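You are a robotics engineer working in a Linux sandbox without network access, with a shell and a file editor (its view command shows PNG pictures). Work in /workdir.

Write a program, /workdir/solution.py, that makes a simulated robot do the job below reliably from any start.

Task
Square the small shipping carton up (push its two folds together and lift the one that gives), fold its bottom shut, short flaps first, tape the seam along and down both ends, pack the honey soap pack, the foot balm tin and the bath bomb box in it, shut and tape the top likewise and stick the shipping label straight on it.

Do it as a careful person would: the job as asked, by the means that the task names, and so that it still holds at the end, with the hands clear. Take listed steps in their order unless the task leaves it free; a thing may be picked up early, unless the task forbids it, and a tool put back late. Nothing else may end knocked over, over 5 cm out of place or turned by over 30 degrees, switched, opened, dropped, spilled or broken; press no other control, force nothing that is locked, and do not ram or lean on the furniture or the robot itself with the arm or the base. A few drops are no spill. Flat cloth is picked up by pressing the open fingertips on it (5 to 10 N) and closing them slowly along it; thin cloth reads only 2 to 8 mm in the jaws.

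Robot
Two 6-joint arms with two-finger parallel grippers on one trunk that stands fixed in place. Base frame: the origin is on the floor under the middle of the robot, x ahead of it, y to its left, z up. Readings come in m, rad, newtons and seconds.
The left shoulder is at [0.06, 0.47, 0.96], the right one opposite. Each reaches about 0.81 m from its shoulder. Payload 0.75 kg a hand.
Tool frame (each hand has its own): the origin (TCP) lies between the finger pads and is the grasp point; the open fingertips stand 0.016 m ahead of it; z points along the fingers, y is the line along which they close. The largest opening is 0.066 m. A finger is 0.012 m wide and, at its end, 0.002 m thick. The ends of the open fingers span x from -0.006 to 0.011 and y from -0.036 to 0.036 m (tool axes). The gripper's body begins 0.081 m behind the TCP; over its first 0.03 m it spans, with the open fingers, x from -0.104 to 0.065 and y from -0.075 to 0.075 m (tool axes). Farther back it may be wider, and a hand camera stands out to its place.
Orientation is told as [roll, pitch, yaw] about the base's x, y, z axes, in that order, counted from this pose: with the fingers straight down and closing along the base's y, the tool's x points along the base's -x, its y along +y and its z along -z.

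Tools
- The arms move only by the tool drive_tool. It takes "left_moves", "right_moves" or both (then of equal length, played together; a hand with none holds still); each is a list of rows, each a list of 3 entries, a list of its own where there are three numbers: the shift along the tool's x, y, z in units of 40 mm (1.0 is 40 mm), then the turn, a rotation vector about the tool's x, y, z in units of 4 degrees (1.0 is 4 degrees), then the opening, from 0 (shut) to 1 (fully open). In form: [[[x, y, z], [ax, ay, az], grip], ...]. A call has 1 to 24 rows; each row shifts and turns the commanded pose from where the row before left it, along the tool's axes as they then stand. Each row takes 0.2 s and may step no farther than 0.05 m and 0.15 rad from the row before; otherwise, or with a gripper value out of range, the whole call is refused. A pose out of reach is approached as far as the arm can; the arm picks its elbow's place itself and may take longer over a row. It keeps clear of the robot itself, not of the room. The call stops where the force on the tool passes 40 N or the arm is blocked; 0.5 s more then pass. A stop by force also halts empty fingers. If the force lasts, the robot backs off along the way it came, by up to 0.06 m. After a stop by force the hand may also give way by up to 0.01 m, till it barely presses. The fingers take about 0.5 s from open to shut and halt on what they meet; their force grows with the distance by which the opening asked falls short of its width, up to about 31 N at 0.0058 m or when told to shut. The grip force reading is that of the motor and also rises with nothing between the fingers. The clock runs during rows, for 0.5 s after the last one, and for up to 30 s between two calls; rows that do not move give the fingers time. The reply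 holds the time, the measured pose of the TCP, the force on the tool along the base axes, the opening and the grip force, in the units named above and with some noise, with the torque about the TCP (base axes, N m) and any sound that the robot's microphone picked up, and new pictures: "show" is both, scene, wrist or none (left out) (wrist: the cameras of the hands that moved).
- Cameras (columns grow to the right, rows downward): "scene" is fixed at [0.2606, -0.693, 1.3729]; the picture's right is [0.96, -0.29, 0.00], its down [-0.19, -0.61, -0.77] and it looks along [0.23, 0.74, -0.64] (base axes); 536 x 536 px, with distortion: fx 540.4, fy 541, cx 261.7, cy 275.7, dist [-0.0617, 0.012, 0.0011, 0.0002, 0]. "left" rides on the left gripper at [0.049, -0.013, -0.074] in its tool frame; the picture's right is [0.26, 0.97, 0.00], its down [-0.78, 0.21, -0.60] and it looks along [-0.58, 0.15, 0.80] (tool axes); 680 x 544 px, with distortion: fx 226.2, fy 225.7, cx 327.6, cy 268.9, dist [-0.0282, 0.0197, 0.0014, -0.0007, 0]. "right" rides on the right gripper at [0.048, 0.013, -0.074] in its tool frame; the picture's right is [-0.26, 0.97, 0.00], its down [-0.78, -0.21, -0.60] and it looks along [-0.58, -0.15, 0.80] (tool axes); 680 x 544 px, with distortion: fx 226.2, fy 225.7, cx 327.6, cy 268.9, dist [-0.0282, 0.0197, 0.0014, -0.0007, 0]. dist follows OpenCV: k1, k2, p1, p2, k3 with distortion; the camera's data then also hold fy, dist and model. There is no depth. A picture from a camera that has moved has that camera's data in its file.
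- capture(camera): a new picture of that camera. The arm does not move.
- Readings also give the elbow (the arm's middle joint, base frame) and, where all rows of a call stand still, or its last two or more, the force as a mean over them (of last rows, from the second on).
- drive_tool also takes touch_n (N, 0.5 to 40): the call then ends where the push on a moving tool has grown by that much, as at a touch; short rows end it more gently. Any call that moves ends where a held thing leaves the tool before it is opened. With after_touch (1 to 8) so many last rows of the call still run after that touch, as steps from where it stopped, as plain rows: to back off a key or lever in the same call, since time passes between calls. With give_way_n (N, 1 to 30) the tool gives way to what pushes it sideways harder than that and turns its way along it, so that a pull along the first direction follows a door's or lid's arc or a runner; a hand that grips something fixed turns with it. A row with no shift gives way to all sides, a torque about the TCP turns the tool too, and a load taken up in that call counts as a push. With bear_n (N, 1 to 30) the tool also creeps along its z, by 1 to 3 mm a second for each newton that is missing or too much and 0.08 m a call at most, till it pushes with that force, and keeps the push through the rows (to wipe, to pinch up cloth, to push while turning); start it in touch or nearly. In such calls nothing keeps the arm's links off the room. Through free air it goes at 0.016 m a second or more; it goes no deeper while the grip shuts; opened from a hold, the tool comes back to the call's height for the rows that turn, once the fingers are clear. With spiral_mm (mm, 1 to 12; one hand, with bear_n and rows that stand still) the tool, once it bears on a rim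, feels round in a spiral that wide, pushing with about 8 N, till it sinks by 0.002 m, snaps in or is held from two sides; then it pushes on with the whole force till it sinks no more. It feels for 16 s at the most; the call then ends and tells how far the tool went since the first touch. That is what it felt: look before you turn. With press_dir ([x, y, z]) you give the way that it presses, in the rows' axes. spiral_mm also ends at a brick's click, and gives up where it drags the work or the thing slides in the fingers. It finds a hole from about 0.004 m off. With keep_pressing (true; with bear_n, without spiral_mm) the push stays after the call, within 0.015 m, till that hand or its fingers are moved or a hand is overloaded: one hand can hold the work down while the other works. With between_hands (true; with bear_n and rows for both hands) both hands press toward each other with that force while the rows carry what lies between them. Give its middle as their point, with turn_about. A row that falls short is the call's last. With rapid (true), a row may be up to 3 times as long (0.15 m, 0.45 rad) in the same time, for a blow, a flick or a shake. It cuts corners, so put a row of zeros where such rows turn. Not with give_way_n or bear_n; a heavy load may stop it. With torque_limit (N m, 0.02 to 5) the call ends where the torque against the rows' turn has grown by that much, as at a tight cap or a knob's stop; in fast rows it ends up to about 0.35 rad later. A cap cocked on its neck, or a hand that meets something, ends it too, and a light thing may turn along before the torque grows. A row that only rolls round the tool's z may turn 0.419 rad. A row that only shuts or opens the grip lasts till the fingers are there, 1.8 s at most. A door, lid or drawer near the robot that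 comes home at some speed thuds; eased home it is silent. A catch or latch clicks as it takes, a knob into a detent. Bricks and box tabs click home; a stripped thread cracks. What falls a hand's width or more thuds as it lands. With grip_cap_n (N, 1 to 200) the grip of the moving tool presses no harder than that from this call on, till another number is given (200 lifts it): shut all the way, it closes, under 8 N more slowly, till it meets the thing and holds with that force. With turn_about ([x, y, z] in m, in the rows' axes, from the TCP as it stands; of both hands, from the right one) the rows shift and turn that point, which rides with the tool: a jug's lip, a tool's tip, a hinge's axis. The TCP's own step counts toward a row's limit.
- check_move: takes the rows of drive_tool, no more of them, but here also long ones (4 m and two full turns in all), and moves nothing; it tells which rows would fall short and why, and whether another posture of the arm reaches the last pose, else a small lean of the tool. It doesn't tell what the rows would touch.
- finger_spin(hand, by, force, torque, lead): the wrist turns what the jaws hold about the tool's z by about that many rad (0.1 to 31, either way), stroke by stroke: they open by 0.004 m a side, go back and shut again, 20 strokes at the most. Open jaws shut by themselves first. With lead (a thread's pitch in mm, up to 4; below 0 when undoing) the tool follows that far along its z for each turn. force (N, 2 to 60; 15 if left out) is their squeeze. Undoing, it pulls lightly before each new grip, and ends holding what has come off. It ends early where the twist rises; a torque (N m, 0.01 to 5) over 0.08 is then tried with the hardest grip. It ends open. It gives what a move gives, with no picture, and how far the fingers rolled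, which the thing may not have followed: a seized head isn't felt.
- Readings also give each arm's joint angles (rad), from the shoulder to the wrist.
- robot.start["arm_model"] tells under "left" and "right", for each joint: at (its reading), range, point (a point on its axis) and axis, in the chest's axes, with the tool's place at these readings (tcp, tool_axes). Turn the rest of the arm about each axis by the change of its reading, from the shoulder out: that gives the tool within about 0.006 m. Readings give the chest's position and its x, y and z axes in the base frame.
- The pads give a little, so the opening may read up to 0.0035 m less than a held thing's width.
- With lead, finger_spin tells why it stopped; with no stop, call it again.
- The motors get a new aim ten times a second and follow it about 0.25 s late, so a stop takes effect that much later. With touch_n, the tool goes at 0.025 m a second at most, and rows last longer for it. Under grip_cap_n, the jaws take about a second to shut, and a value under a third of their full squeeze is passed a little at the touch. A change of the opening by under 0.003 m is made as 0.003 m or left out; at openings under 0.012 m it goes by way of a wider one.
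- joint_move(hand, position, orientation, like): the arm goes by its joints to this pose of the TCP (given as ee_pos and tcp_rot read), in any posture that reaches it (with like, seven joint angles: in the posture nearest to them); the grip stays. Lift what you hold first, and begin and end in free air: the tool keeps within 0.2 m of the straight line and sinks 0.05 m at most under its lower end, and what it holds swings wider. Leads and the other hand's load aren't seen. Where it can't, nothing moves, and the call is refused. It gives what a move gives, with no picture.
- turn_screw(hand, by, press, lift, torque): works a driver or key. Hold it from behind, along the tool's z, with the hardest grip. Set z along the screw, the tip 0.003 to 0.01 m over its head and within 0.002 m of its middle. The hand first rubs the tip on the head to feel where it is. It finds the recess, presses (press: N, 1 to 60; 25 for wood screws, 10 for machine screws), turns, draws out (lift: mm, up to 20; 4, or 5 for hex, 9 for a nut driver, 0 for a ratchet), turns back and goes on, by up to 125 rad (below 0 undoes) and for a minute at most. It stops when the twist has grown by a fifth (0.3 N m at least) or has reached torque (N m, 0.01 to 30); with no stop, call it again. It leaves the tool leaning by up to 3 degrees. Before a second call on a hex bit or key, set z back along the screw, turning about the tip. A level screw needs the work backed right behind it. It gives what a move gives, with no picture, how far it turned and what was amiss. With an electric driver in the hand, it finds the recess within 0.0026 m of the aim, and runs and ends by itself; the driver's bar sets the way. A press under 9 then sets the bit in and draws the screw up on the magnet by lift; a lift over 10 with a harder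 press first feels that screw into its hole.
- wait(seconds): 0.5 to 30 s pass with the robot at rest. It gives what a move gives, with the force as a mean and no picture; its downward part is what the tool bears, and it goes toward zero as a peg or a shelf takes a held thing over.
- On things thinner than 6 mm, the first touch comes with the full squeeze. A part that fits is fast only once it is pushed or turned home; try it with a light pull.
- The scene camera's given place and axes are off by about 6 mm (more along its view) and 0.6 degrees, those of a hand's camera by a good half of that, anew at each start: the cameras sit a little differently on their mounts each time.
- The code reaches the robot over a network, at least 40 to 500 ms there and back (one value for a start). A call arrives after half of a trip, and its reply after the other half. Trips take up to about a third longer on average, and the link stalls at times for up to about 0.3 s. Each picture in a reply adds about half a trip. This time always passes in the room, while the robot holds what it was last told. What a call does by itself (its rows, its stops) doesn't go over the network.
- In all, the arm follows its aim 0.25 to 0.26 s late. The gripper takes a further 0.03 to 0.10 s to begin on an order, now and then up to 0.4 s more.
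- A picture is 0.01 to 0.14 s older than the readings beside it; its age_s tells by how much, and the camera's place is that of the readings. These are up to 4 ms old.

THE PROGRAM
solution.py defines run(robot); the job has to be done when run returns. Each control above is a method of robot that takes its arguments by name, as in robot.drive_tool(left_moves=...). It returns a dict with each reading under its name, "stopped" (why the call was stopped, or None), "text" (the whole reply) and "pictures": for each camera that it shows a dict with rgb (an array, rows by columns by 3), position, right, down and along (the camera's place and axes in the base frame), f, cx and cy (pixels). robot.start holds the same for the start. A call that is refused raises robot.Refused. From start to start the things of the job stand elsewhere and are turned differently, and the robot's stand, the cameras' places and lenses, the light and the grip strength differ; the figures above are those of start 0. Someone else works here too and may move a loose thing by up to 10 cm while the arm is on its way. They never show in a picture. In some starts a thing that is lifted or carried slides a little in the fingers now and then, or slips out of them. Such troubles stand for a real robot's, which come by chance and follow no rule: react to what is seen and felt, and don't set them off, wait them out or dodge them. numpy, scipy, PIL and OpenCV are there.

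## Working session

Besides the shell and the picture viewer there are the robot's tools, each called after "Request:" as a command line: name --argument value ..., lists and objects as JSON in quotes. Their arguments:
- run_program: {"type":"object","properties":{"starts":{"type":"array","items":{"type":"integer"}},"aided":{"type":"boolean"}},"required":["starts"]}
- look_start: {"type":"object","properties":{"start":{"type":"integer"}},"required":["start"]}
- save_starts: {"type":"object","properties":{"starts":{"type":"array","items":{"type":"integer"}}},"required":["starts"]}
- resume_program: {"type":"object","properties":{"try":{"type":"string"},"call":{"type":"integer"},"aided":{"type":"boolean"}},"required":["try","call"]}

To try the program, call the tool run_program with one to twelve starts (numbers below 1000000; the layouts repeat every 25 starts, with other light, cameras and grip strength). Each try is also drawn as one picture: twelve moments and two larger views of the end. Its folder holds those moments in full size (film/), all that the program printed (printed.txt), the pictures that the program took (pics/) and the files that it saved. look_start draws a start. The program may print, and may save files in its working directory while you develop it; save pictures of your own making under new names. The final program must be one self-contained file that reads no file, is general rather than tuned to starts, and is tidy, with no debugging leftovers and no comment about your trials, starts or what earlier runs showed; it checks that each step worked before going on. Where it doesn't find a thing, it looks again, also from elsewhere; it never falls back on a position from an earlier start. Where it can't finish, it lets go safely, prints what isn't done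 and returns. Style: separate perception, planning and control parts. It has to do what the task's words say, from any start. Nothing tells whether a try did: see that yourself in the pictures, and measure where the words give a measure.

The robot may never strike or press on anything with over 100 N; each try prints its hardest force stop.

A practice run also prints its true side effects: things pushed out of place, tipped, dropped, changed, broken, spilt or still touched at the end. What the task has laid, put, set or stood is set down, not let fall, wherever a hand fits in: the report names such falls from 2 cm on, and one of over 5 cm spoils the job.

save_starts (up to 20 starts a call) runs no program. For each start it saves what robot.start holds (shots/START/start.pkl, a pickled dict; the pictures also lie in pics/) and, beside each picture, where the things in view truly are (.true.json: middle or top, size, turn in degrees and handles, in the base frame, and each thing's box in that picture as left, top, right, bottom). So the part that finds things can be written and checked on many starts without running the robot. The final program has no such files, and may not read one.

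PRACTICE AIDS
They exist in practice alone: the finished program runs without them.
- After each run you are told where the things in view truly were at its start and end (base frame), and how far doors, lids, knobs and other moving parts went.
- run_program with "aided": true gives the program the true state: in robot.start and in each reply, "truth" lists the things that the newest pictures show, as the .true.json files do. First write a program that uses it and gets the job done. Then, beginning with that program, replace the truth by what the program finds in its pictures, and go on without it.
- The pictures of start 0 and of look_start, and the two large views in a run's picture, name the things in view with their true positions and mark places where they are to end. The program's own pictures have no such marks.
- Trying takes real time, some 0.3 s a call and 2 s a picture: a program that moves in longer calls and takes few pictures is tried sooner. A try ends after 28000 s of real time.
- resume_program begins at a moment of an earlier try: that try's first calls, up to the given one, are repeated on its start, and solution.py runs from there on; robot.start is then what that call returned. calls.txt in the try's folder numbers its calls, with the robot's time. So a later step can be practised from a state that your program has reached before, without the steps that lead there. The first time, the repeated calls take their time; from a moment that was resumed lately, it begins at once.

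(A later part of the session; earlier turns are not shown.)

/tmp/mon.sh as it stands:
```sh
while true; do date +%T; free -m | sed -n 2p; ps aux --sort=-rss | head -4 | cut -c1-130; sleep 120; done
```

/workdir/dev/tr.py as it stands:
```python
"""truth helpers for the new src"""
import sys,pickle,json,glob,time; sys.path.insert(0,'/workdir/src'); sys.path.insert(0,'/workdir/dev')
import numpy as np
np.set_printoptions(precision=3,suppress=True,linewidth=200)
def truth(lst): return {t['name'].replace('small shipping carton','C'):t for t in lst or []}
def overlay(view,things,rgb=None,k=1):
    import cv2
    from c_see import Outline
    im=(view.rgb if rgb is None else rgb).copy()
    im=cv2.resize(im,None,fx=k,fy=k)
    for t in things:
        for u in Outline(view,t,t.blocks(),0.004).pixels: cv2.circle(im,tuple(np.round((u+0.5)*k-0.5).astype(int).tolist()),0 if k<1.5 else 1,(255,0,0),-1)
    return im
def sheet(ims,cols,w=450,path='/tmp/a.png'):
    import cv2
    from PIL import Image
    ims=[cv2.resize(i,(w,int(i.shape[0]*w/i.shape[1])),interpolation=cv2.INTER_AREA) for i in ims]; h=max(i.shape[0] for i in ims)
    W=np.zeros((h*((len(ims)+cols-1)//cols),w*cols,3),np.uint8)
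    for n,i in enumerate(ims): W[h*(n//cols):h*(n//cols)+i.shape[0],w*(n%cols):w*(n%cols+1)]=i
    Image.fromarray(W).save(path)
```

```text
truly, at the start (base frame, m): honey soap pack middle [0.395, 0.269, 0.754], turned -20.0 degrees; small shipping carton inside top [0.391, -0.15, 0.818], turned -101.0 degrees; foot balm tin middle [0.383, 0.039, 0.756], turned 147.0 degrees; bath bomb box middle [0.485, 0.061, 0.761], turned 40.0 degrees; shipping label middle [0.535, 0.212, 0.815], turned -93.0 degrees; small shipping carton left bottom flap middle [0.358, -0.108, 0.748], turned to 0.0 degrees (shut 90.0, open 0.0); small shipping carton front bottom flap middle [0.348, -0.142, 0.742], turned to 0.0 degrees (shut 90.0, open 0.0); small shipping carton left wall middle [0.441, -0.124, 0.748], turned to 2.0 degrees (shut 90.0, open 0.0); small shipping carton back bottom flap middle [0.32, -0.289, 0.751], turned to 0.0 degrees (shut 90.0, open 0.0); small shipping carton back wall middle [0.407, -0.306, 0.751], turned to 178.0 degrees (shut 90.0, open 0.0); small shipping carton left top flap middle [0.525, -0.14, 0.748], turned to 0.0 degrees (shut 90.0, open 0.0); small shipping carton front top flap middle [0.522, -0.175, 0.742], turned to 0.0 degrees (shut 90.0, open 0.0); small shipping carton back top flap middle [0.494, -0.323, 0.751], turned to 0.0 degrees (shut 90.0, open 0.0); leaflet middle [0.687, -0.198, 0.873], turned -90.0 degrees; label feeder middle [0.561, 0.211, 0.777], turned -93.0 degrees
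truly, at the end (base frame, m): small shipping carton middle [0.444, 0.013, 0.792], turned -43.0 degrees; shipping label middle [0.417, -0.02, 0.846], turned -132.0 degrees; blue tape gun middle [0.476, -0.531, 0.769], turned 7.0 degrees
truly, parts that move: small shipping carton left bottom flap turns from 90 (shut) to 0 (open) degrees: 0 at the start, -1 to 158.2 on the way, 89.7 at the end; small shipping carton front bottom flap turns from 90 (shut) to 0 (open) degrees: 0 at the start, 0 to 90.6 on the way, 90 at the end; small shipping carton left wall turns from 90 (shut) to 0 (open) degrees: 2 at the start, 2 to 135 on the way, 90.5 at the end; small shipping carton back bottom flap turns from 90 (shut) to 0 (open) degrees: 0 at the start, -0.4 to 90.6 on the way, 90 at the end; small shipping carton back wall turns from 90 (shut) to 0 (open) degrees: 178 at the start, 45 to 178 on the way, 89.5 at the end; small shipping carton left top flap turns from 90 (shut) to 0 (open) degrees: 0 at the start, 0 to 158.4 on the way, 95.2 at the end; small shipping carton front top flap turns from 90 (shut) to 0 (open) degrees: 0 at the start, -72.5 to 90.6 on the way, 90.6 at the end; small shipping carton back top flap turns from 90 (shut) to 0 (open) degrees: 0 at the start, -73.7 to 90.6 on the way, 90.2 at the end

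start 14: the program ran to its end; ended at 1918 s after 1480 calls; force stops 0; side effects: none; picture: runs/084_start14/film.png
truly, at the start (base frame, m): small shipping carton middle [0.335, -0.177, 0.742], turned -91.0 degrees; honey soap pack middle [0.343, 0.198, 0.754], turned 47.0 degrees; small shipping carton inside top [0.29, -0.177, 0.818], turned -91.0 degrees; foot balm tin middle [0.526, -0.03, 0.756], turned -90.0 degrees; bath bomb box middle [0.361, 0.015, 0.761], turned -120.0 degrees; shipping label middle [0.553, 0.1, 0.815], turned -72.0 degrees; small shipping carton back wall middle [0.332, -0.327, 0.751], turned to 178.0 degrees (shut 90.0, open 0.0); small shipping carton left wall middle [0.336, -0.142, 0.748], turned to 2.0 degrees (shut 90.0, open 0.0); small shipping carton back top flap middle [0.421, -0.329, 0.751], turned to 0.0 degrees (shut 90.0, open 0.0); small shipping carton back bottom flap middle [0.243, -0.326, 0.751], turned to 0.0 degrees (shut 90.0, open 0.0); small shipping carton front top flap middle [0.424, -0.179, 0.742], turned to 0.0 degrees (shut 90.0, open 0.0); small shipping carton front bottom flap middle [0.246, -0.176, 0.742], turned to 0.0 degrees (shut 90.0, open 0.0); small shipping carton left top flap middle [0.42, -0.144, 0.748], turned to 0.0 degrees (shut 90.0, open 0.0); small shipping carton left bottom flap middle [0.251, -0.141, 0.748], turned to 0.0 degrees (shut 90.0, open 0.0); label feeder middle [0.578, 0.107, 0.777], turned -72.0 degrees; blue tape gun middle [0.489, -0.536, 0.769], turned 5.0 degrees
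truly, at the end (base frame, m): small shipping carton middle [0.387, 0.01, 0.792], turned -30.0 degrees; shipping label middle [0.374, -0.026, 0.845], turned -116.0 degrees; blue tape gun middle [0.504, -0.538, 0.769], turned 4.0 degrees; small shipping carton back top flap middle [0.33, -0.09, 0.843], turned to 90.1 degrees (shut 90.0, open 0.0); small shipping carton back wall middle [0.311, -0.123, 0.792], turned to 89.9 degrees (shut 90.0, open 0.0); small shipping carton right top flap middle [0.413, -0.093, 0.836], turned to 94.7 degrees (shut 90.0, open 0.0)
truly, parts that move: small shipping carton back wall turns from 90 (shut) to 0 (open) degrees: 178 at the start, 45 to 178 on the way, 89.9 at the end; small shipping carton left wall turns from 90 (shut) to 0 (open) degrees: 2 at the start, 2 to 135 on the way, 90.1 at the end; small shipping carton back top flap turns from 90 (shut) to 0 (open) degrees: 0 at the start, -73.2 to 90.6 on the way, 90.1 at the end; small shipping carton back bottom flap turns from 90 (shut) to 0 (open) degrees: 0 at the start, -0.1 to 90.8 on the way, 90 at the end; small shipping carton front top flap turns from 90 (shut) to 0 (open) degrees: 0 at the start, -71.4 to 90.7 on the way, 90.6 at the end; small shipping carton front bottom flap turns from 90 (shut) to 0 (open) degrees: 0 at the start, 0 to 90.7 on the way, 90 at the end; small shipping carton left top flap turns from 90 (shut) to 0 (open) degrees: 0 at the start, -0.1 to 158.2 on the way, 94.8 at the end; small shipping carton left bottom flap turns from 90 (shut) to 0 (open) degrees: 0 at the start, 0 to 159.1 on the way, 89.7 at the end

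start 17: the program ran to its end; ended at 1437 s after 801 calls; force stops 0; side effects: none; picture: runs/084_start17/film.png
truly, at the start (base frame, m): small shipping carton middle [0.384, -0.078, 0.742], turned -105.0 degrees; honey soap pack middle [0.411, 0.216, 0.754], turned -53.0 degrees; small shipping carton inside top [0.341, -0.067, 0.818], turned -105.0 degrees; foot balm tin middle [0.562, 0.058, 0.756], turned 4.0 degrees; bath bomb box middle [0.279, 0.129, 0.761], turned -89.0 degrees; shipping label middle [0.527, 0.173, 0.815], turned -91.0 degrees; small shipping carton back wall middle [0.346, -0.223, 0.751], turned to 178.0 degrees (shut 90.0, open 0.0); small shipping carton back bottom flap middle [0.26, -0.201, 0.751], turned to 0.0 degrees (shut 90.0, open 0.0); small shipping carton front bottom flap middle [0.298, -0.056, 0.742], turned to 0.0 degrees (shut 90.0, open 0.0); small shipping carton left wall middle [0.393, -0.044, 0.748], turned to 2.0 degrees (shut 90.0, open 0.0); small shipping carton left bottom flap middle [0.311, -0.023, 0.748], turned to 0.0 degrees (shut 90.0, open 0.0); small shipping carton back top flap middle [0.432, -0.246, 0.751], turned to 0.0 degrees (shut 90.0, open 0.0); small shipping carton front top flap middle [0.47, -0.101, 0.742], turned to 0.0 degrees (shut 90.0, open 0.0); small shipping carton left top flap middle [0.475, -0.066, 0.748], turned to 0.0 degrees (shut 90.0, open 0.0); label feeder middle [0.553, 0.173, 0.777], turned -91.0 degrees; leaflet middle [0.741, -0.069, 0.873], turned -89.0 degrees
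truly, at the end (base frame, m): small shipping carton middle [0.333, -0.145, 0.866], turned -39.0 degrees; honey soap pack middle [0.49, 0.424, 0.754], turned -5.0 degrees; small shipping carton inside top [0.381, -0.085, 0.911], turned -39.0 degrees; foot balm tin middle [0.487, 0.326, 0.756], turned -2.0 degrees; bath bomb box middle [0.589, 0.424, 0.761], turned -95.0 degrees; shipping label middle [0.527, 0.173, 0.815], turned -91.0 degrees; blue tape gun middle [0.39, -0.419, 0.767], turned 9.0 degrees; small shipping carton front bottom flap middle [0.357, -0.115, 0.917], turned to 90.5 degrees (shut 90.0, open 0.0); small shipping carton right bottom flap middle [0.438, -0.132, 0.909], turned to 96.4 degrees (shut 90.0, open 0.0); small shipping carton right wall middle [0.467, -0.156, 0.866], turned to 90.6 degrees (shut 90.0, open 0.0); small shipping carton front top flap middle [0.333, -0.144, 0.778], turned to 1.0 degrees (shut 90.0, open 0.0); small shipping carton back bottom flap middle [0.405, -0.054, 0.917], turned to 90.7 degrees (shut 90.0, open 0.0); small shipping carton left bottom flap middle [0.324, -0.038, 0.908], turned to 97.3 degrees (shut 90.0, open 0.0); small shipping carton right top flap middle [0.467, -0.156, 0.782], turned to -0.0 degrees (shut 90.0, open 0.0)
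truly, parts that move: small shipping carton back wall turns from 90 (shut) to 0 (open) degrees: 178 at the start, 45 to 178 on the way, 89.4 at the end; small shipping carton back bottom flap turns from 90 (shut) to 0 (open) degrees: 0 at the start, 0 to 90.7 on the way, 90.7 at the end; small shipping carton front bottom flap turns from 90 (shut) to 0 (open) degrees: 0 at the start, -0.3 to 90.7 on the way, 90.5 at the end; small shipping carton left wall turns from 90 (shut) to 0 (open) degrees: 2 at the start, 2 to 135 on the way, 90.6 at the end; small shipping carton left bottom flap turns from 90 (shut) to 0 (open) degrees: 0 at the start, 0 to 159.1 on the way, 97.3 at the end; small shipping carton back top flap turns from 90 (shut) to 0 (open) degrees: 0 at the start, -1.3 to 4.1 on the way, 0.8 at the end; small shipping carton front top flap turns from 90 (shut) to 0 (open) degrees: 0 at the start, -2.5 to 4.1 on the way, 1 at the end; small shipping carton left top flap turns from 90 (shut) to 0 (open) degrees: 0 at the start, 0 to 0 on the way, 0 at the end
gave up at put the gun back and check the seam of the bottom

start 21: the program ran to its end; ended at 945 s after 616 calls; force stops 0; side effects: none; picture: runs/084_start21/film.png
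truly, at the start (base frame, m): small shipping carton middle [0.483, -0.086, 0.742], turned -72.0 degrees; honey soap pack middle [0.493, 0.23, 0.754], turned 92.0 degrees; small shipping carton inside top [0.441, -0.1, 0.818], turned -72.0 degrees; foot balm tin middle [0.58, 0.115, 0.756], turned -29.0 degrees; bath bomb box middle [0.45, 0.118, 0.761], turned -85.0 degrees; shipping label middle [0.616, 0.242, 0.815], turned -80.0 degrees; small shipping carton left bottom flap middle [0.392, -0.079, 0.748], turned to 0.0 degrees (shut 90.0, open 0.0); small shipping carton front bottom flap middle [0.399, -0.113, 0.742], turned to 0.0 degrees (shut 90.0, open 0.0); small shipping carton left wall middle [0.473, -0.053, 0.748], turned to 2.0 degrees (shut 90.0, open 0.0); small shipping carton back bottom flap middle [0.445, -0.256, 0.751], turned to 0.0 degrees (shut 90.0, open 0.0); small shipping carton left top flap middle [0.553, -0.027, 0.748], turned to 0.0 degrees (shut 90.0, open 0.0); small shipping carton back wall middle [0.529, -0.229, 0.751], turned to 178.0 degrees (shut 90.0, open 0.0); label feeder middle [0.641, 0.246, 0.777], turned -80.0 degrees; small shipping carton front top flap middle [0.568, -0.059, 0.742], turned to 0.0 degrees (shut 90.0, open 0.0)
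truly, at the end (base frame, m): small shipping carton middle [0.451, -0.126, 0.866], turned -43.0 degrees; honey soap pack middle [0.497, 0.423, 0.754], turned 174.0 degrees; small shipping carton inside top [0.504, -0.07, 0.911], turned -43.0 degrees; foot balm tin middle [0.498, 0.323, 0.756], turned -20.0 degrees; bath bomb box middle [0.596, 0.423, 0.761], turned -95.0 degrees; shipping label middle [0.616, 0.242, 0.815], turned -80.0 degrees; small shipping carton front bottom flap middle [0.472, -0.104, 0.94], turned to 53.3 degrees (shut 90.0, open 0.0); small shipping carton left bottom flap middle [0.449, -0.016, 0.91], turned to 94.9 degrees (shut 90.0, open 0.0); small shipping carton back bottom flap middle [0.531, -0.033, 0.94], turned to 53.2 degrees (shut 90.0, open 0.0); small shipping carton left wall middle [0.421, 0.009, 0.866], turned to 92.2 degrees (shut 90.0, open 0.0); small shipping carton right bottom flap middle [0.555, -0.12, 0.909], turned to 96.9 degrees (shut 90.0, open 0.0); small shipping carton back wall middle [0.552, -0.01, 0.866], turned to 87.8 degrees (shut 90.0, open 0.0); small shipping carton right wall middle [0.583, -0.145, 0.866], turned to 92.2 degrees (shut 90.0, open 0.0); small shipping carton left top flap middle [0.421, 0.009, 0.782], turned to 0.0 degrees (shut 90.0, open 0.0); small shipping carton front top flap middle [0.452, -0.125, 0.778], turned to 1.4 degrees (shut 90.0, open 0.0); small shipping carton back top flap middle [0.552, -0.011, 0.778], turned to 0.7 degrees (shut 90.0, open 0.0)
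truly, parts that move: small shipping carton left bottom flap turns from 90 (shut) to 0 (open) degrees: 0 at the start, 0 to 158.5 on the way, 94.9 at the end; small shipping carton front bottom flap turns from 90 (shut) to 0 (open) degrees: 0 at the start, 0 to 90.4 on the way, 53.3 at the end; small shipping carton left wall turns from 90 (shut) to 0 (open) degrees: 2 at the start, 2 to 135 on the way, 92.2 at the end; small shipping carton back bottom flap turns from 90 (shut) to 0 (open) degrees: 0 at the start, 0 to 90.5 on the way, 53.2 at the end; small shipping carton left top flap turns from 90 (shut) to 0 (open) degrees: 0 at the start, 0 to 0 on the way, 0 at the end; small shipping carton back wall turns from 90 (shut) to 0 (open) degrees: 178 at the start, 45 to 178 on the way, 87.8 at the end; small shipping carton front top flap turns from 90 (shut) to 0 (open) degrees: 0 at the start, -1.7 to 5.6 on the way, 1.4 at the end; small shipping carton back top flap turns from 90 (shut) to 0 (open) degrees: 0 at the start, 0 to 4.5 on the way, 0.7 at the end
gave up at tape the seam of the bottom

start 22: the program ran to its end; ended at 1202 s after 847 calls; force stops 0; side effects: none; picture: runs/084_start22/film.png
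truly, at the start (base frame, m): small shipping carton middle [0.36, -0.25, 0.742], turned -73.0 degrees; honey soap pack middle [0.302, 0.173, 0.754], turned -173.0 degrees; small shipping carton inside top [0.318, -0.263, 0.818], turned -73.0 degrees; foot balm tin middle [0.417, 0.165, 0.756], turned 135.0 degrees; bath bomb box middle [0.33, 0.012, 0.761], turned -98.0 degrees; shipping label middle [0.527, 0.004, 0.815], turned -93.0 degrees; small shipping carton left wall middle [0.35, -0.216, 0.748], turned to 2.0 degrees (shut 90.0, open 0.0); small shipping carton left bottom flap middle [0.269, -0.241, 0.748], turned to 0.0 degrees (shut 90.0, open 0.0); small shipping carton front bottom flap middle [0.275, -0.276, 0.742], turned to 0.0 degrees (shut 90.0, open 0.0); small shipping carton left top flap middle [0.431, -0.191, 0.748], turned to 0.0 degrees (shut 90.0, open 0.0); small shipping carton front top flap middle [0.445, -0.224, 0.742], turned to 0.0 degrees (shut 90.0, open 0.0); small shipping carton back wall middle [0.404, -0.393, 0.751], turned to 178.0 degrees (shut 90.0, open 0.0); small shipping carton back bottom flap middle [0.319, -0.419, 0.751], turned to 0.0 degrees (shut 90.0, open 0.0); small shipping carton back top flap middle [0.489, -0.367, 0.751], turned to 0.0 degrees (shut 90.0, open 0.0); leaflet middle [0.669, -0.289, 0.873], turned -89.0 degrees; label feeder middle [0.553, 0.002, 0.777], turned -93.0 degrees
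truly, at the end (base frame, m): small shipping carton middle [0.264, -0.113, 0.866], turned -36.0 degrees; honey soap pack middle [0.492, 0.324, 0.754], turned 161.0 degrees; small shipping carton inside top [0.309, -0.051, 0.911], turned -36.0 degrees; foot balm tin middle [0.595, 0.348, 0.756], turned 120.0 degrees; bath bomb box middle [0.368, 0.326, 0.761], turned -116.0 degrees; shipping label middle [0.527, 0.004, 0.815], turned -93.0 degrees; blue tape gun middle [0.469, -0.462, 0.767], turned 73.0 degrees; small shipping carton front bottom flap middle [0.282, -0.089, 0.94], turned to 53.4 degrees (shut 90.0, open 0.0); small shipping carton right bottom flap middle [0.373, -0.096, 0.909], turned to 96.5 degrees (shut 90.0, open 0.0); small shipping carton right wall middle [0.402, -0.119, 0.866], turned to 87.4 degrees (shut 90.0, open 0.0)
truly, parts that move: small shipping carton left wall turns from 90 (shut) to 0 (open) degrees: 2 at the start, 2 to 135 on the way, 87.4 at the end; small shipping carton left bottom flap turns from 90 (shut) to 0 (open) degrees: 0 at the start, 0 to 158.4 on the way, 95 at the end; small shipping carton front bottom flap turns from 90 (shut) to 0 (open) degrees: 0 at the start, 0 to 90.4 on the way, 53.4 at the end; small shipping carton left top flap turns from 90 (shut) to 0 (open) degrees: 0 at the start, 0 to 0.3 on the way, 0.1 at the end; small shipping carton front top flap turns from 90 (shut) to 0 (open) degrees: 0 at the start, -0.1 to 4.7 on the way, 0.5 at the end; small shipping carton back wall turns from 90 (shut) to 0 (open) degrees: 178 at the start, 45 to 178 on the way, 92.6 at the end; small shipping carton back bottom flap turns from 90 (shut) to 0 (open) degrees: 0 at the start, 0 to 90.5 on the way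, 53 at the end; small shipping carton back top flap turns from 90 (shut) to 0 (open) degrees: 0 at the start, -0.9 to 3.4 on the way, 1 at the end
gave up at tape the seam of the bottom

start 23: the program ran to its end; ended at 285 s after 190 calls; force stops 0; side effects: gift bomb is still touched; picture: runs/084_start23/film.png
truly, at the start (base frame, m): honey soap pack middle [0.324, 0.055, 0.754], turned 82.0 degrees; small shipping carton inside top [0.245, -0.268, 0.818], turned -90.0 degrees; foot balm tin middle [0.443, 0.112, 0.756], turned 151.0 degrees; bath bomb box middle [0.415, -0.082, 0.761], turned 15.0 degrees; shipping label middle [0.508, -0.089, 0.815], turned -77.0 degrees; green brush cup middle [0.5, 0.795, 0.777], turned -90.0 degrees; short divider middle [0.375, 0.82, 0.762], turned -90.0 degrees; small shipping carton back top flap middle [0.379, -0.417, 0.751], turned to 0.0 degrees (shut 90.0, open 0.0); short divider middle [0.375, 0.86, 0.762], turned -90.0 degrees; small shipping carton back wall middle [0.291, -0.418, 0.751], turned to 178.0 degrees (shut 90.0, open 0.0); blue tape gun middle [0.435, -0.573, 0.769], turned 8.0 degrees; bamboo wall panel middle [0.375, 0.9, 0.773], turned -90.0 degrees; small shipping carton front top flap middle [0.378, -0.267, 0.742], turned to 0.0 degrees (shut 90.0, open 0.0); small shipping carton back bottom flap middle [0.202, -0.418, 0.751], turned to 0.0 degrees (shut 90.0, open 0.0); small shipping carton left top flap middle [0.374, -0.232, 0.748], turned to 0.0 degrees (shut 90.0, open 0.0); long slotted block middle [0.375, 0.905, 0.747], turned -90.0 degrees
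truly, at the end (base frame, m): small shipping carton middle [0.29, -0.268, 0.742], turned -90.0 degrees; honey soap pack middle [0.592, 0.328, 0.754], turned 166.0 degrees; small shipping carton inside top [0.245, -0.268, 0.818], turned -90.0 degrees; foot balm tin middle [0.492, 0.353, 0.756], turned 164.0 degrees; bath bomb box middle [0.415, -0.082, 0.761], turned 15.0 degrees; shipping label middle [0.508, -0.089, 0.815], turned -77.0 degrees; label feeder middle [0.533, -0.083, 0.777], turned -77.0 degrees; small shipping carton left top flap middle [0.374, -0.232, 0.748], turned to 0.0 degrees (shut 90.0, open 0.0); small shipping carton front top flap middle [0.378, -0.267, 0.742], turned to 0.0 degrees (shut 90.0, open 0.0); small shipping carton back wall middle [0.291, -0.418, 0.751], turned to 178.0 degrees (shut 90.0, open 0.0); small shipping carton back bottom flap middle [0.202, -0.418, 0.751], turned to 0.0 degrees (shut 90.0, open 0.0); small shipping carton left wall middle [0.289, -0.233, 0.748], turned to 2.0 degrees (shut 90.0, open 0.0); small shipping carton back top flap middle [0.379, -0.417, 0.751], turned to 0.0 degrees (shut 90.0, open 0.0); small shipping carton front bottom flap middle [0.201, -0.268, 0.742], turned to 0.0 degrees (shut 90.0, open 0.0); small shipping carton left bottom flap middle [0.204, -0.233, 0.748], turned to 0.0 degrees (shut 90.0, open 0.0); blue tape gun middle [0.435, -0.573, 0.769], turned 8.0 degrees
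truly, parts that move: small shipping carton back top flap turns from 90 (shut) to 0 (open) degrees: 0 at the start, 0 to 0 on the way, 0 at the end; small shipping carton back wall turns from 90 (shut) to 0 (open) degrees: 178 at the start, 178 to 178 on the way, 178 at the end; small shipping carton front top flap turns from 90 (shut) to 0 (open) degrees: 0 at the start, 0 to 0 on the way, 0 at the end; small shipping carton back bottom flap turns from 90 (shut) to 0 (open) degrees: 0 at the start, 0 to 0 on the way, 0 at the end; small shipping carton left top flap turns from 90 (shut) to 0 (open) degrees: 0 at the start, 0 to 0 on the way, 0 at the end; small shipping carton left wall turns from 90 (shut) to 0 (open) degrees: 2 at the start, 2 to 2 on the way, 2 at the end; small shipping carton front bottom flap turns from 90 (shut) to 0 (open) degrees: 0 at the start, 0 to 0 on the way, 0 at the end; small shipping carton left bottom flap turns from 90 (shut) to 0 (open) degrees: 0 at the start, 0 to 0 on the way, 0 at the end
gave up at make room
```

```bash
cd /workdir; pkill -f mon.sh; for s in 3 4 5 6 10 12 13 14 17 21 22 23; do echo "#### $s"; grep -E "^!!|SHORT|REFUSED|STOP|^== end" runs/084_start$s/log.txt | cut -c1-230 | head -14; done
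```

```text
#### 3
      STOP stopped in row 4 (right hand): the held thing left the tool; the commanded pose is now the #534 left[482 -13 959] F[-1 2 1] right[397 -146 913] F[-1 -0 3]
!! FAILED a hand has met something on its way steer:168 < crease:97 < fork:132 < fold_long_flaps:118 #541
      STOP stopped in row 3 (right hand): the held thing left the tool; the commanded pose is now the #546 left[449 -26 1003] F[1 -1 -0] right[393 -155 943] F[0 1 -1]
      REFUSED joint_move it found no way there; nothing moved
!! FAILED the tape does not lie on the seam finish_seam:232 #1501
      REFUSED joint_move it found no way there; nothing moved
      REFUSED joint_move it found no way there; nothing moved
!! FAILED the tape does not lie on the seam finish_seam:232 #1828
      REFUSED joint_move it found no way there; nothing moved
      REFUSED joint_move it found no way there; nothing moved
#### 4
      STOP stopped in row 8 (left hand): the held thing left the tool; the commanded pose is now the  #106 left[467 64 883] F[-2 1 -1] right[319 -448 1086] F[0 -1 0]
!! FAILED a move was stopped: stopped in row 8 (left hand): the held thing left the tool; the commanded pose is now the measured one take:122 < drive:148 < follow:134 < follow:63 < move_good:201 < park:221 < clear_table:230 #106
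!! FAILED the foot balm tin does not stay in reach ready:159 < ready:107 < take:167 < move_good:199 < park:221 < clear_table:230 #217
      STOP stopped in row 20 (left hand): the held thing left the tool; the commanded pose is now the #291 left[393 302 875] F[2 -1 -0] right[319 -448 1086] F[0 -0 -0]
!! FAILED a move was stopped: stopped in row 20 (left hand): the held thing left the tool; the commanded pose is now the measured one take:122 < drive:148 < follow:134 < follow:63 < move_good:201 < park:221 < clear_table:230 #291
== end #291 t358 cpu43
#### 5
!! FAILED the right hand does not hold what it should check_grip:178 < take:171 < move_good:199 < park:221 < clear_table:230 #131
      REFUSED joint_move it found no way there; nothing moved
      REFUSED joint_move it found no way there; nothing moved
      REFUSED joint_move it found no way there; nothing moved
      REFUSED joint_move it found no way there; nothing moved
!! FAILED the tape does not lie on the seam finish_seam:232 #937
      REFUSED joint_move it found no way there; nothing moved
      REFUSED joint_move it found no way there; nothing moved
!! FAILED the tape does not lie on the seam finish_seam:232 #1252
      REFUSED joint_move it found no way there; nothing moved
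      REFUSED joint_move it found no way there; nothing moved
!! FAILED the tape does not lie on the seam finish_seam:232 #1576
== end #1576 t2535 cpu136
#### 6
!! FAILED no free way for the arm route:76 < travel:47 < begin:134 < ready:152 < ready:107 < stand_up:72 #389
!! FAILED no free way for the arm route:76 < travel:47 < begin:134 < ready:152 < ready:107 < stand_up:72 #403
!! FAILED no free way for the arm route:76 < travel:47 < begin:134 < ready:152 < ready:107 < stand_up:72 #417
== end #417 t547 cpu64
#### 10
      STOP stopped in row 8 (left hand): the held thing left the tool; the commanded pose is now the  #160 left[374 68 876] F[1 -1 0] right[319 -448 1086] F[-0 0 0]
!! FAILED a move was stopped: stopped in row 8 (left hand): the held thing left the tool; the commanded pose is now the measured one take:122 < drive:148 < follow:134 < follow:63 < move_good:201 < park:221 < clear_table:230 #160
!! FAILED the carton is not to be found find:108 < find:109 < find_carton:114 < changing:122 < __exit__:148 < stand_up:73 #501
!! FAILED the carton is not to be found find:108 < find:109 < find_carton:114 < recover:333 #597
!! FAILED the carton is not to be found find:108 < find:109 < find_carton:114 < recover:333 #693
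== end #693 t1433 cpu442
#### 12
      STOP stopped in row 11 (left hand): the held thing left the tool; the commanded pose is now the #104 left[407 192 872] F[2 -2 -1] right[318 -448 1086] F[1 -0 1]
!! FAILED a move was stopped: stopped in row 11 (left hand): the held thing left the tool; the commanded pose is now the measured one take:122 < drive:148 < follow:134 < follow:63 < move_good:201 < park:221 < clear_table:230 #104
      STOP stopped (right hand): the held thing left the tool; the commanded pose is now the measured #681 left[508 11 960] F[1 -0 0] right[443 -566 1037] F[-1 2 -1]
!! FAILED a move was stopped: stopped (right hand): the held thing left the tool; the commanded pose is now the measured one take:122 < swing:212 < travel:48 < put_back:189 < stow_gun:155 < finish_seam:226 #681
      REFUSED joint_move it found no way there; nothing moved
      REFUSED joint_move it found no way there; nothing moved
!! FAILED the tape gun is not to be found find:108 < find:109 < recover:338 #777
!! FAILED the tape gun is not to be found find:108 < find:109 < stow_gun:156 < finish_seam:226 #876
== end #876 t1428 cpu169
#### 13
== end #1375 t2028 cpu110
#### 14
      REFUSED joint_move it found no way there; nothing moved
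      REFUSED joint_move it found no way there; nothing moved
== end #1478 t1918 cpu117
#### 17
      REFUSED joint_move it found no way there; nothing moved
      STOP stopped (right hand): the held thing left the tool; the commanded pose is now the measured #601 left[482 -36 968] F[-2 1 -1] right[502 -484 1063] F[-1 2 -2]
!! FAILED a move was stopped: stopped (right hand): the held thing left the tool; the commanded pose is now the measured one take:122 < swing:212 < travel:48 < put_back:189 < stow_gun:155 < finish_seam:226 #601
!! FAILED the tape gun is not to be found find:108 < find:109 < recover:338 #699
!! FAILED the tape gun is not to be found find:108 < find:109 < stow_gun:156 < finish_seam:226 #800
== end #800 t1437 cpu166
#### 21
      REFUSED joint_move it found no way there; nothing moved
!! FAILED the seam is out of reach as the tape gun hangs sight_gun:171 < tape:200 #576
      REFUSED joint_move it found no way there; nothing moved
!! FAILED the carton cannot be brought into reach bring:276 < tape:198 #601
!! FAILED the carton cannot be brought into reach bring:276 < tape:198 #614
== end #614 t944 cpu82
#### 22
      STOP stopped (right hand): the held thing left the tool; the commanded pose is now the measured #616 left[320 446 1086] F[-0 -0 0] right[496 -396 1111] F[-1 -2 -1]
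!! FAILED a move was stopped: stopped (right hand): the held thing left the tool; the commanded pose is now the measured one take:122 < swing:212 < travel:48 < begin:134 < sight_gun:167 < tape:200 #616
      REFUSED joint_move it found no way there; nothing moved
!! FAILED the tape gun is not to be found find:108 < find:109 < recover:338 #713
!! FAILED the tape gun is not to be found find:108 < find:109 < ready:155 < ready:107 < fetch_gun:139 < tape:199 #846
== end #846 t1202 cpu137
#### 23
!! FAILED the left hand does not hold what it should check_grip:178 < take:171 < move_good:199 < park:221 < clear_table:230 #135
!! FAILED the left hand does not hold what it should check_grip:178 < take:171 < move_good:199 < park:221 < clear_table:230 #162
!! FAILED the left hand does not hold what it should check_grip:178 < take:171 < move_good:199 < park:221 < clear_table:230 #190
== end #190 t285 cpu38
```

```bash
cd /workdir && cat dev/lg.sh; for s in 12 17 22; do echo "#### $s"; grep -n -B14 -A8 "STOP stopped (right" runs/084_start$s/log.txt | cut -c1-200; done
```

```text
#!/bin/sh
# lg.sh run [from] : log with the peek lines joined and shortened
sed -n "/${2:-restored\\|== 0}/,\$p" /workdir/runs/$1/log.txt | sed -e ':a;N;$!ba;s/\n         */ | /g' | sed -e 's/true fold//; s/ tilt 90//; s/fold_long_flaps/long/; s/fold_short_flaps/short/; s/^  *//; s/-0\b/0/g' | cut -c1-${3:-220}
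#### 12
191-      heard rip #669 roller[-107 -1 10]
192-    tape:217 #669 R[337 33 1127] lag[0 -1 2] a0.7 w21.8 F[-1 -2 2]
193-    set_roller:179 #670 R[201 125 1044] lag[1 -0 2] a0.8 w21.8 F[0 -1 -3]
194-      heard rip #672 roller[-117 -1 -9]
195-    press [23 -15 0] #675 R[224 109 1050] lag[0 -0 -4] a2.2 w22.1 F[-4 7 -3]
196-    roller in hand [164 29 92]
197-         [-0 2 -2]~1 true fold 89.1 [91 91 97 95] [1 ? 0 ?] yaw -34.0 tilt 90 tape gun [260 75 1037] -34 err[-10 7 12] yaw -35.0 tilt 90
198-      heard rip #677 roller[-128 1 -67]
199-    roll_end:192 #677 R[227 109 989] lag[-3 -0 -2] a1.9 w22.4 F[-5 3 -1]
200-      heard snap #678 roller[-190 -2 40]
201-    tape:219 #678 R[277 72 1146] lag[1 1 0] a0.4 w22.1 F[0 0 -6]
202-    tape:220 #679 L[514 13 955] lag[0 -1 -1] a0.4 w44.9 F[1 -0 -1]
203-== 7 put the gun back and check the seam of the bottom #679 t1004 cpu72
204-      heard thud #681 roller[420 -313 14]
205:      STOP stopped (right hand): the held thing left the tool; the commanded pose is now the measured #681 left[508 11 960] F[1 -0 0] right[443 -566 1037] F[-1 2 -1]
206-!! FAILED a move was stopped: stopped (right hand): the held thing left the tool; the commanded pose is now the measured one take:122 < swing:212 < travel:48 < put_back:189 < stow_gun:155 < finish
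207-    let_go:181 #683 L[515 13 960] lag[-0 -1 -7] a0.9 w64.9 F[-3 1 -0]
208-    free_hands:324 #684 L[516 34 1001] lag[1 0 10] a0.8 w64.9 F[-0 0 -1]
209-    let_go:181 #685 R[447 -562 1043] lag[-3 -0 -8] a1.2 w20.1 F[0 -1 -1]
210-    free_hands:324 #686 R[450 -561 1111] lag[-2 -0 -8] a1.2 w20.1 F[-3 0 -1]
211-  locate #695 t1028 carton [430 -41 864] az-33.4 [89 90 90 90 90] err[-3 1 -2]~1 true fold 89.1 [90 91 97 95] [1 ? 0 0] yaw -34.0 tilt 90 agree 0.86 1s
212-  locate #701 t1034 None  1s
213-     expected tape gun [479 -551 769] 5 err[133 -13 2] yaw 25.0 tilt 174
#### 17
166-      heard rip #590 roller[-103 0 11]
167-    tape:217 #590 R[304 -3 1128] lag[-2 0 1] a0.2 w21.7 F[-1 -2 1]
168-    set_roller:179 #591 R[176 103 1044] lag[1 0 2] a0.9 w21.7 F[1 1 -4]
169-      heard rip #594 roller[-112 2 -4]
170-    press [22 -19 0] #595 R[200 85 1051] lag[-1 -0 -6] a1.6 w22.0 F[-5 8 -3]
171-    roller in hand [129 28 134]
172-         [5 1 -1]~1 true fold 90.6 [91 91 96 98] [1 ? -0 ?] yaw -40.0 tilt 90 tape gun [233 47 1041] -40 err[0 8 15] yaw -41.0 tilt 90
173-      heard rip #597 roller[-127 1 -67]
174-    roll_end:192 #597 R[201 84 988] lag[-2 -0 -1] a1.5 w22.3 F[-4 3 -1]
175-      heard snap #598 roller[-190 -4 40]
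176-    tape:219 #598 R[245 42 1145] lag[2 2 0] a0.3 w22.0 F[0 0 -5]
177-    tape:220 #599 L[474 -40 954] lag[1 0 0] a0.4 w44.9 F[0 0 -1]
178-== 7 put the gun back and check the seam of the bottom #599 t991 cpu70
179-      heard thud #601 roller[388 -132 -10]
180:      STOP stopped (right hand): the held thing left the tool; the commanded pose is now the measured #601 left[482 -36 968] F[-2 1 -1] right[502 -484 1063] F[-1 2 -2]
181-!! FAILED a move was stopped: stopped (right hand): the held thing left the tool; the commanded pose is now the measured one take:122 < swing:212 < travel:48 < put_back:189 < stow_gun:155 < finish
182-    let_go:181 #603 L[475 -39 957] lag[1 -1 -3] a0.4 w65.0 F[-1 1 -0]
183-    free_hands:324 #604 L[477 -21 999] lag[2 3 9] a1.1 w65.0 F[3 -1 0]
184-    let_go:181 #605 R[504 -487 1070] lag[-2 1 -8] a1.1 w20.0 F[0 -0 -1]
185-    free_hands:324 #606 R[507 -487 1138] lag[0 3 -8] a1.1 w20.0 F[-4 -1 -3]
186-  locate #615 t1016 carton [389 -87 865] az-39.6 [91 84 84 98 94] err[3 0 -1]~1 true fold 90.6 [90 91 96 98] [1 ? -0 0] yaw -40.0 tilt 90 agree 0.86 1s
187-  locate #621 t1022 None  1s
188-     expected tape gun [549 -525 769] -6 err[159 -106 2] yaw 9.0 tilt 176
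#### 22
158-    press [0 0 0] #569 R[294 -127 909] lag[0 -1 1] a0.3 w65.9 F[-2 -3 13]
159-    fork:128 #570 L[392 -26 970] lag[-2 -2 5] a0.6 w36.5 F[1 0 1]
160-    fork:129 #571 L[382 -24 1016] lag[0 0 -1] a0.2 w36.5 F[0 -0 -1]
161-    crease:98 #590 L[382 -30 909] lag[-6 -5 -0] a0.9 w65.9 F[-1 6 9] R[296 -126 910] lag[-1 -2 -1] a0.3 w65.9 F[-2 -2 11]
162-    press [0 0 0] #591 L[382 -30 909] lag[-6 -5 -1] a0.9 w65.9 F[-0 6 15]
163-    fork:136 #593 R[262 -167 969] lag[-1 1 2] a0.5 w65.9 F[1 2 -0] L[386 19 967] lag[2 0 -1] a0.8 w65.9 F[2 -2 0]
164-  locate #601 t806 carton [335 -78 864] az-41.0 [91 52 53 100 92] err[2 1 -2]~0 true fold 90.8 [53 53 97 95] [2 2 -0 0] yaw -41.0 tilt 90 agree 0.93 1s
165-== 6 tape the seam of the bottom #601 t806 cpu89
166-  confirm #607 t813 tape gun [417 -631 769] 22 err[6 2 -0] yaw 22.0 tilt 0 agree 0.72 0s
167-  ready for fetch_gun #610 right room 12 
168-    fetch_gun:141 #611 R[373 -669 762] lag[2 0 -1] a0.3 w46.0 F[0 0 2]
169-    fetch_gun:142 #612 R[373 -669 762] lag[2 0 0] a0.3 w21.7 F[0 -0 4]
170-    fetch_gun:146 #613 R[372 -669 838] lag[2 1 4] a0.4 w21.9 F[0 -1 -6]
171-    fetch_gun:148 #614 R[374 -670 1022] lag[0 1 -0] a0.1 w21.7 F[1 -0 -6]
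172:      STOP stopped (right hand): the held thing left the tool; the commanded pose is now the measured #616 left[320 446 1086] F[-0 -0 0] right[496 -396 1111] F[-1 -2 -1]
173-!! FAILED a move was stopped: stopped (right hand): the held thing left the tool; the commanded pose is now the measured one take:122 < swing:212 < travel:48 < begin:134 < sight_gun:167 < tape:200
174-    let_go:181 #618 L[319 445 1087] lag[0 1 0] a0.2 w65.9 F[0 -0 0]
175-    free_hands:324 #619 L[318 445 1146] lag[-3 2 1] a0.5 w65.9 F[-1 1 -1]
176-    let_go:181 #620 R[502 -402 1122] lag[-2 9 -7] a2.8 w19.9 F[-0 -0 -1]
177-    free_hands:324 #621 R[486 -405 1183] lag[0 8 -6] a3.0 w19.9 F[-1 1 -1]
178-  locate #629 t844 carton [335 -78 864] az-41.0 [91 52 53 100 92] err[2 1 -2]~1 true fold 90.8 [53 53 97 95] [2 ? -0 0] yaw -41.0 tilt 90 agree 0.91 0s
179-  locate #635 t849 None  0s
180-     expected tape gun [417 -631 769] 22 err[-52 -169 2] yaw 73.0 tilt 176
```

```bash
cd /workdir && grep -l "held thing left" runs/0[67]*/log.txt runs/08[0-3]*/log.txt | xargs grep -c "held thing left"; grep -h "held thing left" runs/072*/log.txt | cut -c1-200; sed -n 670,684p runs/084_start12/calls.txt | cut -c1-250
```

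```text
runs/072_start0/log.txt:2
runs/072_start12/log.txt:2
runs/072_start4/log.txt:2
      STOP stopped in row 2 (right hand): the held thing left the tool; the commanded pose is now the #537 left[506 7 917] F[-1 3 2] right[411 -100 913] F[-2 -2 3]
!! FAILED a move was stopped: stopped in row 2 (right hand): the held thing left the tool; the commanded pose is now the measured one take:121 < follow:144 < follow:61 < crease:92 < fold_long_flaps:12
      STOP stopped in row 7 (right hand): the held thing left the tool; the commanded pose is now the #1182 left[462 55 886] F[0 -0 -1] right[433 -578 899] F[1 1 1]
!! FAILED a move was stopped: stopped in row 7 (right hand): the held thing left the tool; the commanded pose is now the measured one take:121 < follow:144 < follow:61 < return_gun:148 < tape:213 #118
      STOP stopped in row 24 (right hand): the held thing left the tool; the commanded pose is now th #623 left[418 -12 1166] F[-1 1 -2] right[502 -616 1033] F[-2 1 -1]
!! FAILED a move was stopped: stopped in row 24 (right hand): the held thing left the tool; the commanded pose is now the measured one take:121 < follow:144 < follow:61 < glide:208 < swing:200 < trave
670 988.2 s drive_tool
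671 989.5 s drive_tool
672 991.0 s drive_tool
673 992.1 s drive_tool
674 993.3 s drive_tool
675 994.5 s drive_tool
676 994.7 s capture
677 998.2 s drive_tool
678 1002.4 s drive_tool
679 1004.2 s drive_tool
680 1005.9 s joint_move
681 1009.2 s joint_move
682 1011.0 s wait
683 1012.7 s drive_tool
684 1014.2 s drive_tool
```

```bash
cd /workdir && for s in 4 10 12; do echo "#### $s"; grep -n -B5 -A7 "STOP stopped in row [0-9]* (left" runs/084_start$s/log.txt | grep -v "^.*FAILED" | cut -c1-170; done; ls runs | grep 072
```

```text
#### 4
19-  locate #91 t134 honey soa [495 374 754] 167 err[5 -6 0] yaw -12.0 tilt 0 agree 0.95 0s
20-  confirm #101 t144 bath bomb [454 13 761] 30 err[2 -6 0] yaw -149.0 tilt 0 agree 0.86 0s
21-  ready for take #103 left room 12 to [595 375 763] 170
22-    take:169 #104 L[453 18 783] lag[-2 -0 -0] a0.2 w65.9 F[1 -1 0]
23-    take:170 #105 L[453 18 782] lag[-2 0 1] a0.2 w51.1 F[-1 2 3]
24:      STOP stopped in row 8 (left hand): the held thing left the tool; the commanded pose is now the  #106 left[467 64 883] F[-2 1 -1] right[319 -448 1086] F[0 -1 0]
26-    let_go:181 #108 L[469 56 891] lag[-1 1 -6] a0.8 w20.2 F[-0 0 -1]
27-    free_hands:324 #109 L[463 63 965] lag[-1 1 -16] a2.1 w20.2 F[0 1 -1]
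28-    let_go:181 #110 R[319 -456 1084] lag[1 1 1] a0.1 w65.9 F[-0 -0 1]
29-    free_hands:324 #111 R[316 -456 1142] lag[-2 1 1] a0.4 w65.9 F[-1 -0 -0]
30-  locate #119 t166 carton [450 -253 746] az-83.1 [1 1 0 -0 0] err[-0 -6 -1]~2 true fold 2.0 [0 0 ? 0] [0 0 ? 0] yaw -83.0 tilt 0 agree 0.98 1s
31-  locate #127 t173 bath bomb [454 25 761] 37 err[2 -5 0] yaw -142.0 tilt 0 agree 0.95 0s
--
71-  confirm #285 t346 foot balm [394 51 755] -167 err[3 -4 -1] yaw 154.0 tilt 0 agree 0.88 0s
72-  ready for take #288 left room 12 to [395 375 758] 164
73-    take:169 #289 L[395 51 771] lag[-1 0 1] a0.2 w65.9 F[0 -1 0]
74-    take:170 #290 L[395 51 770] lag[-1 0 2] a0.3 w52.6 F[0 -0 4]
75-      heard thud #291 
76:      STOP stopped in row 20 (left hand): the held thing left the tool; the commanded pose is now the #291 left[393 302 875] F[2 -1 -0] right[319 -448 1086] F[0 -0 -0]
78-== end #291 t358 cpu43
#### 10
37-  locate #145 t224 foot balm [366 47 755] 161 err[-1 -3 -1] yaw 139.0 tilt 0 agree 0.79 0s
38-  confirm #154 t234 foot balm [365 48 755] 160 err[-2 -2 -1] yaw 139.0 tilt 0 agree 0.91 0s
39-  ready for take #157 left room 12 to [395 350 758] 160
40-    take:169 #158 L[364 51 771] lag[1 -3 1] a0.6 w66.1 F[0 0 0]
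41-    take:170 #159 L[364 50 770] lag[1 -2 2] a0.4 w53.1 F[-0 0 4]
42:      STOP stopped in row 8 (left hand): the held thing left the tool; the commanded pose is now the  #160 left[374 68 876] F[1 -1 0] right[319 -448 1086] F[-0 0 0]
44-    let_go:181 #162 L[370 64 881] lag[-1 1 -5] a0.2 w20.0 F[0 -1 -1]
45-    free_hands:324 #163 L[371 63 953] lag[-1 2 -12] a1.4 w20.0 F[0 -1 -1]
46-    let_go:181 #164 R[315 -449 1082] lag[1 0 1] a0.1 w66.1 F[1 0 1]
47-    free_hands:324 #165 R[311 -449 1140] lag[-1 -1 2] a0.4 w66.1 F[-1 0 -1]
48-  locate #173 t260 carton [362 -287 746] az-77.3 [1 1 -0 0 0] err[-3 -4 -1]~1 true fold 2.0 [0 0 ? 0] [0 0 ? 0] yaw -77.0 tilt 0 agree 0.98 1s
49-  locate #181 t269 foot balm [370 58 755] 150 err[-2 -2 -1] yaw 144.0 tilt 0 agree 0.75 0s
#### 12
19-  locate #89 t146 bath bomb [497 424 761] 174 err[-5 2 -0] yaw -96.0 tilt 0 agree 0.94 0s
20-  confirm #98 t157 honey soa [381 108 754] 3 err[-4 2 0] yaw 3.0 tilt 0 agree 0.94 0s
21-  ready for take #101 left room 12 to [445 350 756] 163
22-    take:169 #102 L[380 108 767] lag[1 -1 1] a0.2 w66.0 F[0 0 0]
23-    take:170 #103 L[379 108 767] lag[1 -1 1] a0.2 w49.3 F[0 0 3]
24:      STOP stopped in row 11 (left hand): the held thing left the tool; the commanded pose is now the #104 left[407 192 872] F[2 -2 -1] right[318 -448 1086] F[1 -0 1]
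26-    let_go:181 #106 L[406 197 873] lag[-1 1 -3] a0.6 w20.1 F[0 -0 -2]
27-    free_hands:324 #107 L[408 196 943] lag[-2 1 -10] a1.2 w20.1 F[0 1 -1]
28-    let_go:181 #108 R[317 -444 1085] lag[1 0 1] a0.2 w66.0 F[1 0 1]
29-    free_hands:324 #109 R[314 -446 1143] lag[-1 0 1] a0.3 w66.0 F[-0 -0 -1]
30-  locate #117 t184 carton [443 -219 747] az-89.6 [1 1 -0 -0 2] err[-2 1 1]~2 true fold 2.0 [0 0 -0 0] [0 0 ? 0] yaw -90.0 tilt 0 agree 0.96 1s
31-  locate #125 t193 honey soa [395 182 754] 2 err[-4 2 -0] yaw 2.0 tilt 0 agree 0.94 1s
072_start0
072_start1
072_start12
072_start13
072_start18
072_start2
072_start20
072_start4
072_start5
072_start7
072_start8
072_start9
```

```bash
cd /workdir && for s in 3 5 12 13 14 17; do echo "#### $s"; grep -E "untaped|shows_inside|gun_in_view|roller in hand" runs/084_start$s/log.txt | sed -e 's/gun_in_view #[0-9]* t[0-9]* tape gun/giv/; s/roller in hand/r/; s/  */ /g; s/yaw.*agree/a/' | tr '\n' ';' | cut -c1-1500; echo; done; cat dev/face.py
```

```text
#### 3
 giv [568 -233 1111] 76 err[6 -2 -3] a 0.50 2s; giv [559 -243 1112] 151 err[5 -3 -3] a 0.54 2s; r [139 23 143]; r [140 23 145]; r [133 32 136]; untaped 0.00; shows_inside 1.00; shows_inside 1.00; shows_inside 1.00; giv [548 -116 1043] 145 err[4 -2 -4] a 0.48 1s; r [138 22 142]; r [140 21 144]; r [131 31 134]; giv [547 -114 1039] 151 err[4 -2 -3] a 0.41 1s; r [137 22 141]; r [140 21 144]; r [132 31 134]; giv [550 -114 1031] 152 err[4 -2 -2] a 0.40 1s; r [139 21 146]; r [138 22 145]; r [128 33 134]; giv [547 -115 1043] 153 err[4 -1 -4] a 0.41 1s; r [141 20 141]; r [144 20 144]; r [133 32 132]; giv [549 -112 1048] 138 err[4 -2 -4] a 0.43 1s; r [137 21 140]; r [139 21 142]; r [130 32 131]; giv [548 -112 1033] 160 err[4 -2 -2] a 0.42 3s; r [141 21 142]; r [141 21 142]; r [133 30 133];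 giv [547 -111 1040] 154 err[3 -3 -3] a 0.45 2s; r [141 21 139]; r [141 21 140]; r [132 31 130]; giv [556 -108 1032] 151 err[5 -1 -3] a 0.48 1s; r [138 23 144]; r [138 23 144]; r [130 32 135]; giv [550 -107 1040] 147 err[5 -3 -4] a 0.48 1s; r [137 22 145]; r [137 22 146]; r [130 30 138]; giv [550 -108 1042] 157 err[4 -2 -3] a 0.44 2s;

#### 5
 giv [506 -283 1123] -153 err[4 -1 -2] a 0.60 2s; giv [513 -271 1111] 146 err[4 -1 -4] a 0.58 2s; r [181 13 73]; r [183 12 74]; r [168 25 67]; giv [523 -255 1110] 60 err[2 -3 -5] a 0.48 2s; giv [510 -260 1112] 145 err[5 -1 -2] a 0.59 2s; r [148 14 132]; r [151 14 135]; r [139 27 122]; giv [511 -259 1115] 126 err[4 -1 -2] a 0.49 2s; r [144 19 135]; r [147 18 139]; r [138 29 128]; giv [507 -263 1114] 159 err[4 -2 -1] a 0.56 2s; r [148 8 127]; r [151 8 131]; r [138 22 118]; giv [505 -254 1109] 176 err[5 -1 -3] a 0.58 2s; r [156 18 123]; r [159 18 125]; r [148 29 115]; giv [509 -254 1109] 103 err[4 -2 -4] a 0.41 2s; r [149 12 128]; r [153 11 132]; r [140 25 119]; giv [501 -256 1114] -152 err[4 -1 -2] a 0.59 2s; giv [506 -253 1111] 151 err[4 -1 -4] a 0.61 2s; r [174 17 95]; r [176 17 96]; r [164 27 88]; giv [513 -240 1112] 68 err[4 -1 -1] a 0.35 2s; giv [503 -247 1108] 148 err[4 -1 -2] a 0.58 2s; r [144 15 136]; r [146 15 138]; r [135 27 126]; giv [500 -245 1114] 154 err[4 -0 -1] a 0.57 2s; r [146 15 131]; r [148 14 133]; r [136 28 121]; giv [493 -251 1116] -148 err[4 -1 -2] a 0.60 2s; giv [501 -241 1113] 144 err[4 -1 -2] a 0.56 2s; r [175 14 86]; r [179 13 89]; r [163 27 80];

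#### 12
 giv [579 -190 1116] -161 err[-2 2 -2] a 0.49 2s; giv [584 -182 1110] 146 err[-2 2 -3] a 0.47 2s; r [172 20 97]; r [174 20 99]; r [164 29 92];

#### 13
 giv [554 -240 1120] 175 err[-3 -6 -1] a 0.50 2s; r [169 26 105]; r [171 25 107]; r [163 32 101]; giv [559 -232 1108] 141 err[-2 -6 -0] a 0.49 2s; r [170 24 108]; r [170 24 108]; r [160 33 101]; untaped 0.00; shows_inside 1.00; shows_inside 1.00; shows_inside 1.00; giv [524 -209 1039] 151 err[-4 -6 -2] a 0.51 2s; r [170 25 104]; r [172 24 106]; r [162 33 99]; untaped 0.00;

#### 14
 giv [521 -260 1109] 83 err[4 -2 -3] a 0.53 2s; giv [515 -267 1114] 134 err[5 -2 -3] a 0.53 2s; r [141 10 139]; r [144 10 143]; r [132 24 130]; untaped 1.00; giv [517 -262 1110] 134 err[4 -3 -2] a 0.54 2s; r [139 13 142]; r [141 12 145]; r [129 26 131]; untaped 0.00; shows_inside 1.00; shows_inside 1.00; shows_inside 1.00; giv [555 -144 1037] 152 err[4 -2 -2] a 0.51 1s; r [139 11 141]; r [143 10 146]; r [130 24 132]; untaped 1.00; giv [554 -143 1039] 154 err[3 -2 -2] a 0.52 2s; r [142 11 140]; r [144 10 143]; r [132 24 129]; untaped 0.17;

#### 17
 giv [530 -235 1114] 83 err[5 -2 -2] a 0.52 2s; giv [526 -239 1120] 126 err[6 1 -1] a 0.56 2s; r [135 18 141]; r [138 18 145]; r [129 28 134];

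"""face.py RUN start:call[:from] ... : best rectified views of near wall / top / far wall out of the looks in (from, call]"""
import sys; sys.path.insert(0,'/workdir/dev')
from lk import *
from tr import *
def rect(v,o,a,b,W,H):
    g=o+np.arange(-W//2,W//2)[None,:,None]*a*1e-3+np.arange(-H//2,H//2)[:,None,None]*b*1e-3
    return sample(v.rgb,v.project(g))
rows=[]
for s in sys.argv[2:]:
    s,lo,hi=s.split(':'); L=[o for o in load(f'{sys.argv[1]}_start{s}') if int(lo)<=o['call']<=int(hi)]
    C=None; cand=[[],[],[]]
    for o in L:
        if o['result'] is not None and o['result'].name=='carton': C=o['result']
        if C is None: continue
        seam=C.R[:,0]; ac=C.R[:,1]
        for v in views(o):
            for k,(p,n,a,b,W) in enumerate(((C.middle-0.1135*seam,-seam,-ac,-Z,170),(seam_point(C),Z,seam,-ac,250),(C.middle+0.1135*seam,seam,ac,-Z,170))):
                r=v.position-p; d=np.linalg.norm(r); u=v.project(p[None])
                if v.inside(u)[0] and -r@v.R[:,2]>0 and r@n>0:
                    im=rect(v,p,a,b,W,170); dark=(im.mean(2)<45).mean()
                    cand[k].append((r@n/d*v.focal[0]/d*(1-dark)**4,im))
    rows.append(np.hstack([max(c,key=lambda x:x[0])[1] if c else np.zeros((170,W,3),np.uint8) for c,W in zip(cand,(170,250,170))]))
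sheet(rows,2,590)
```

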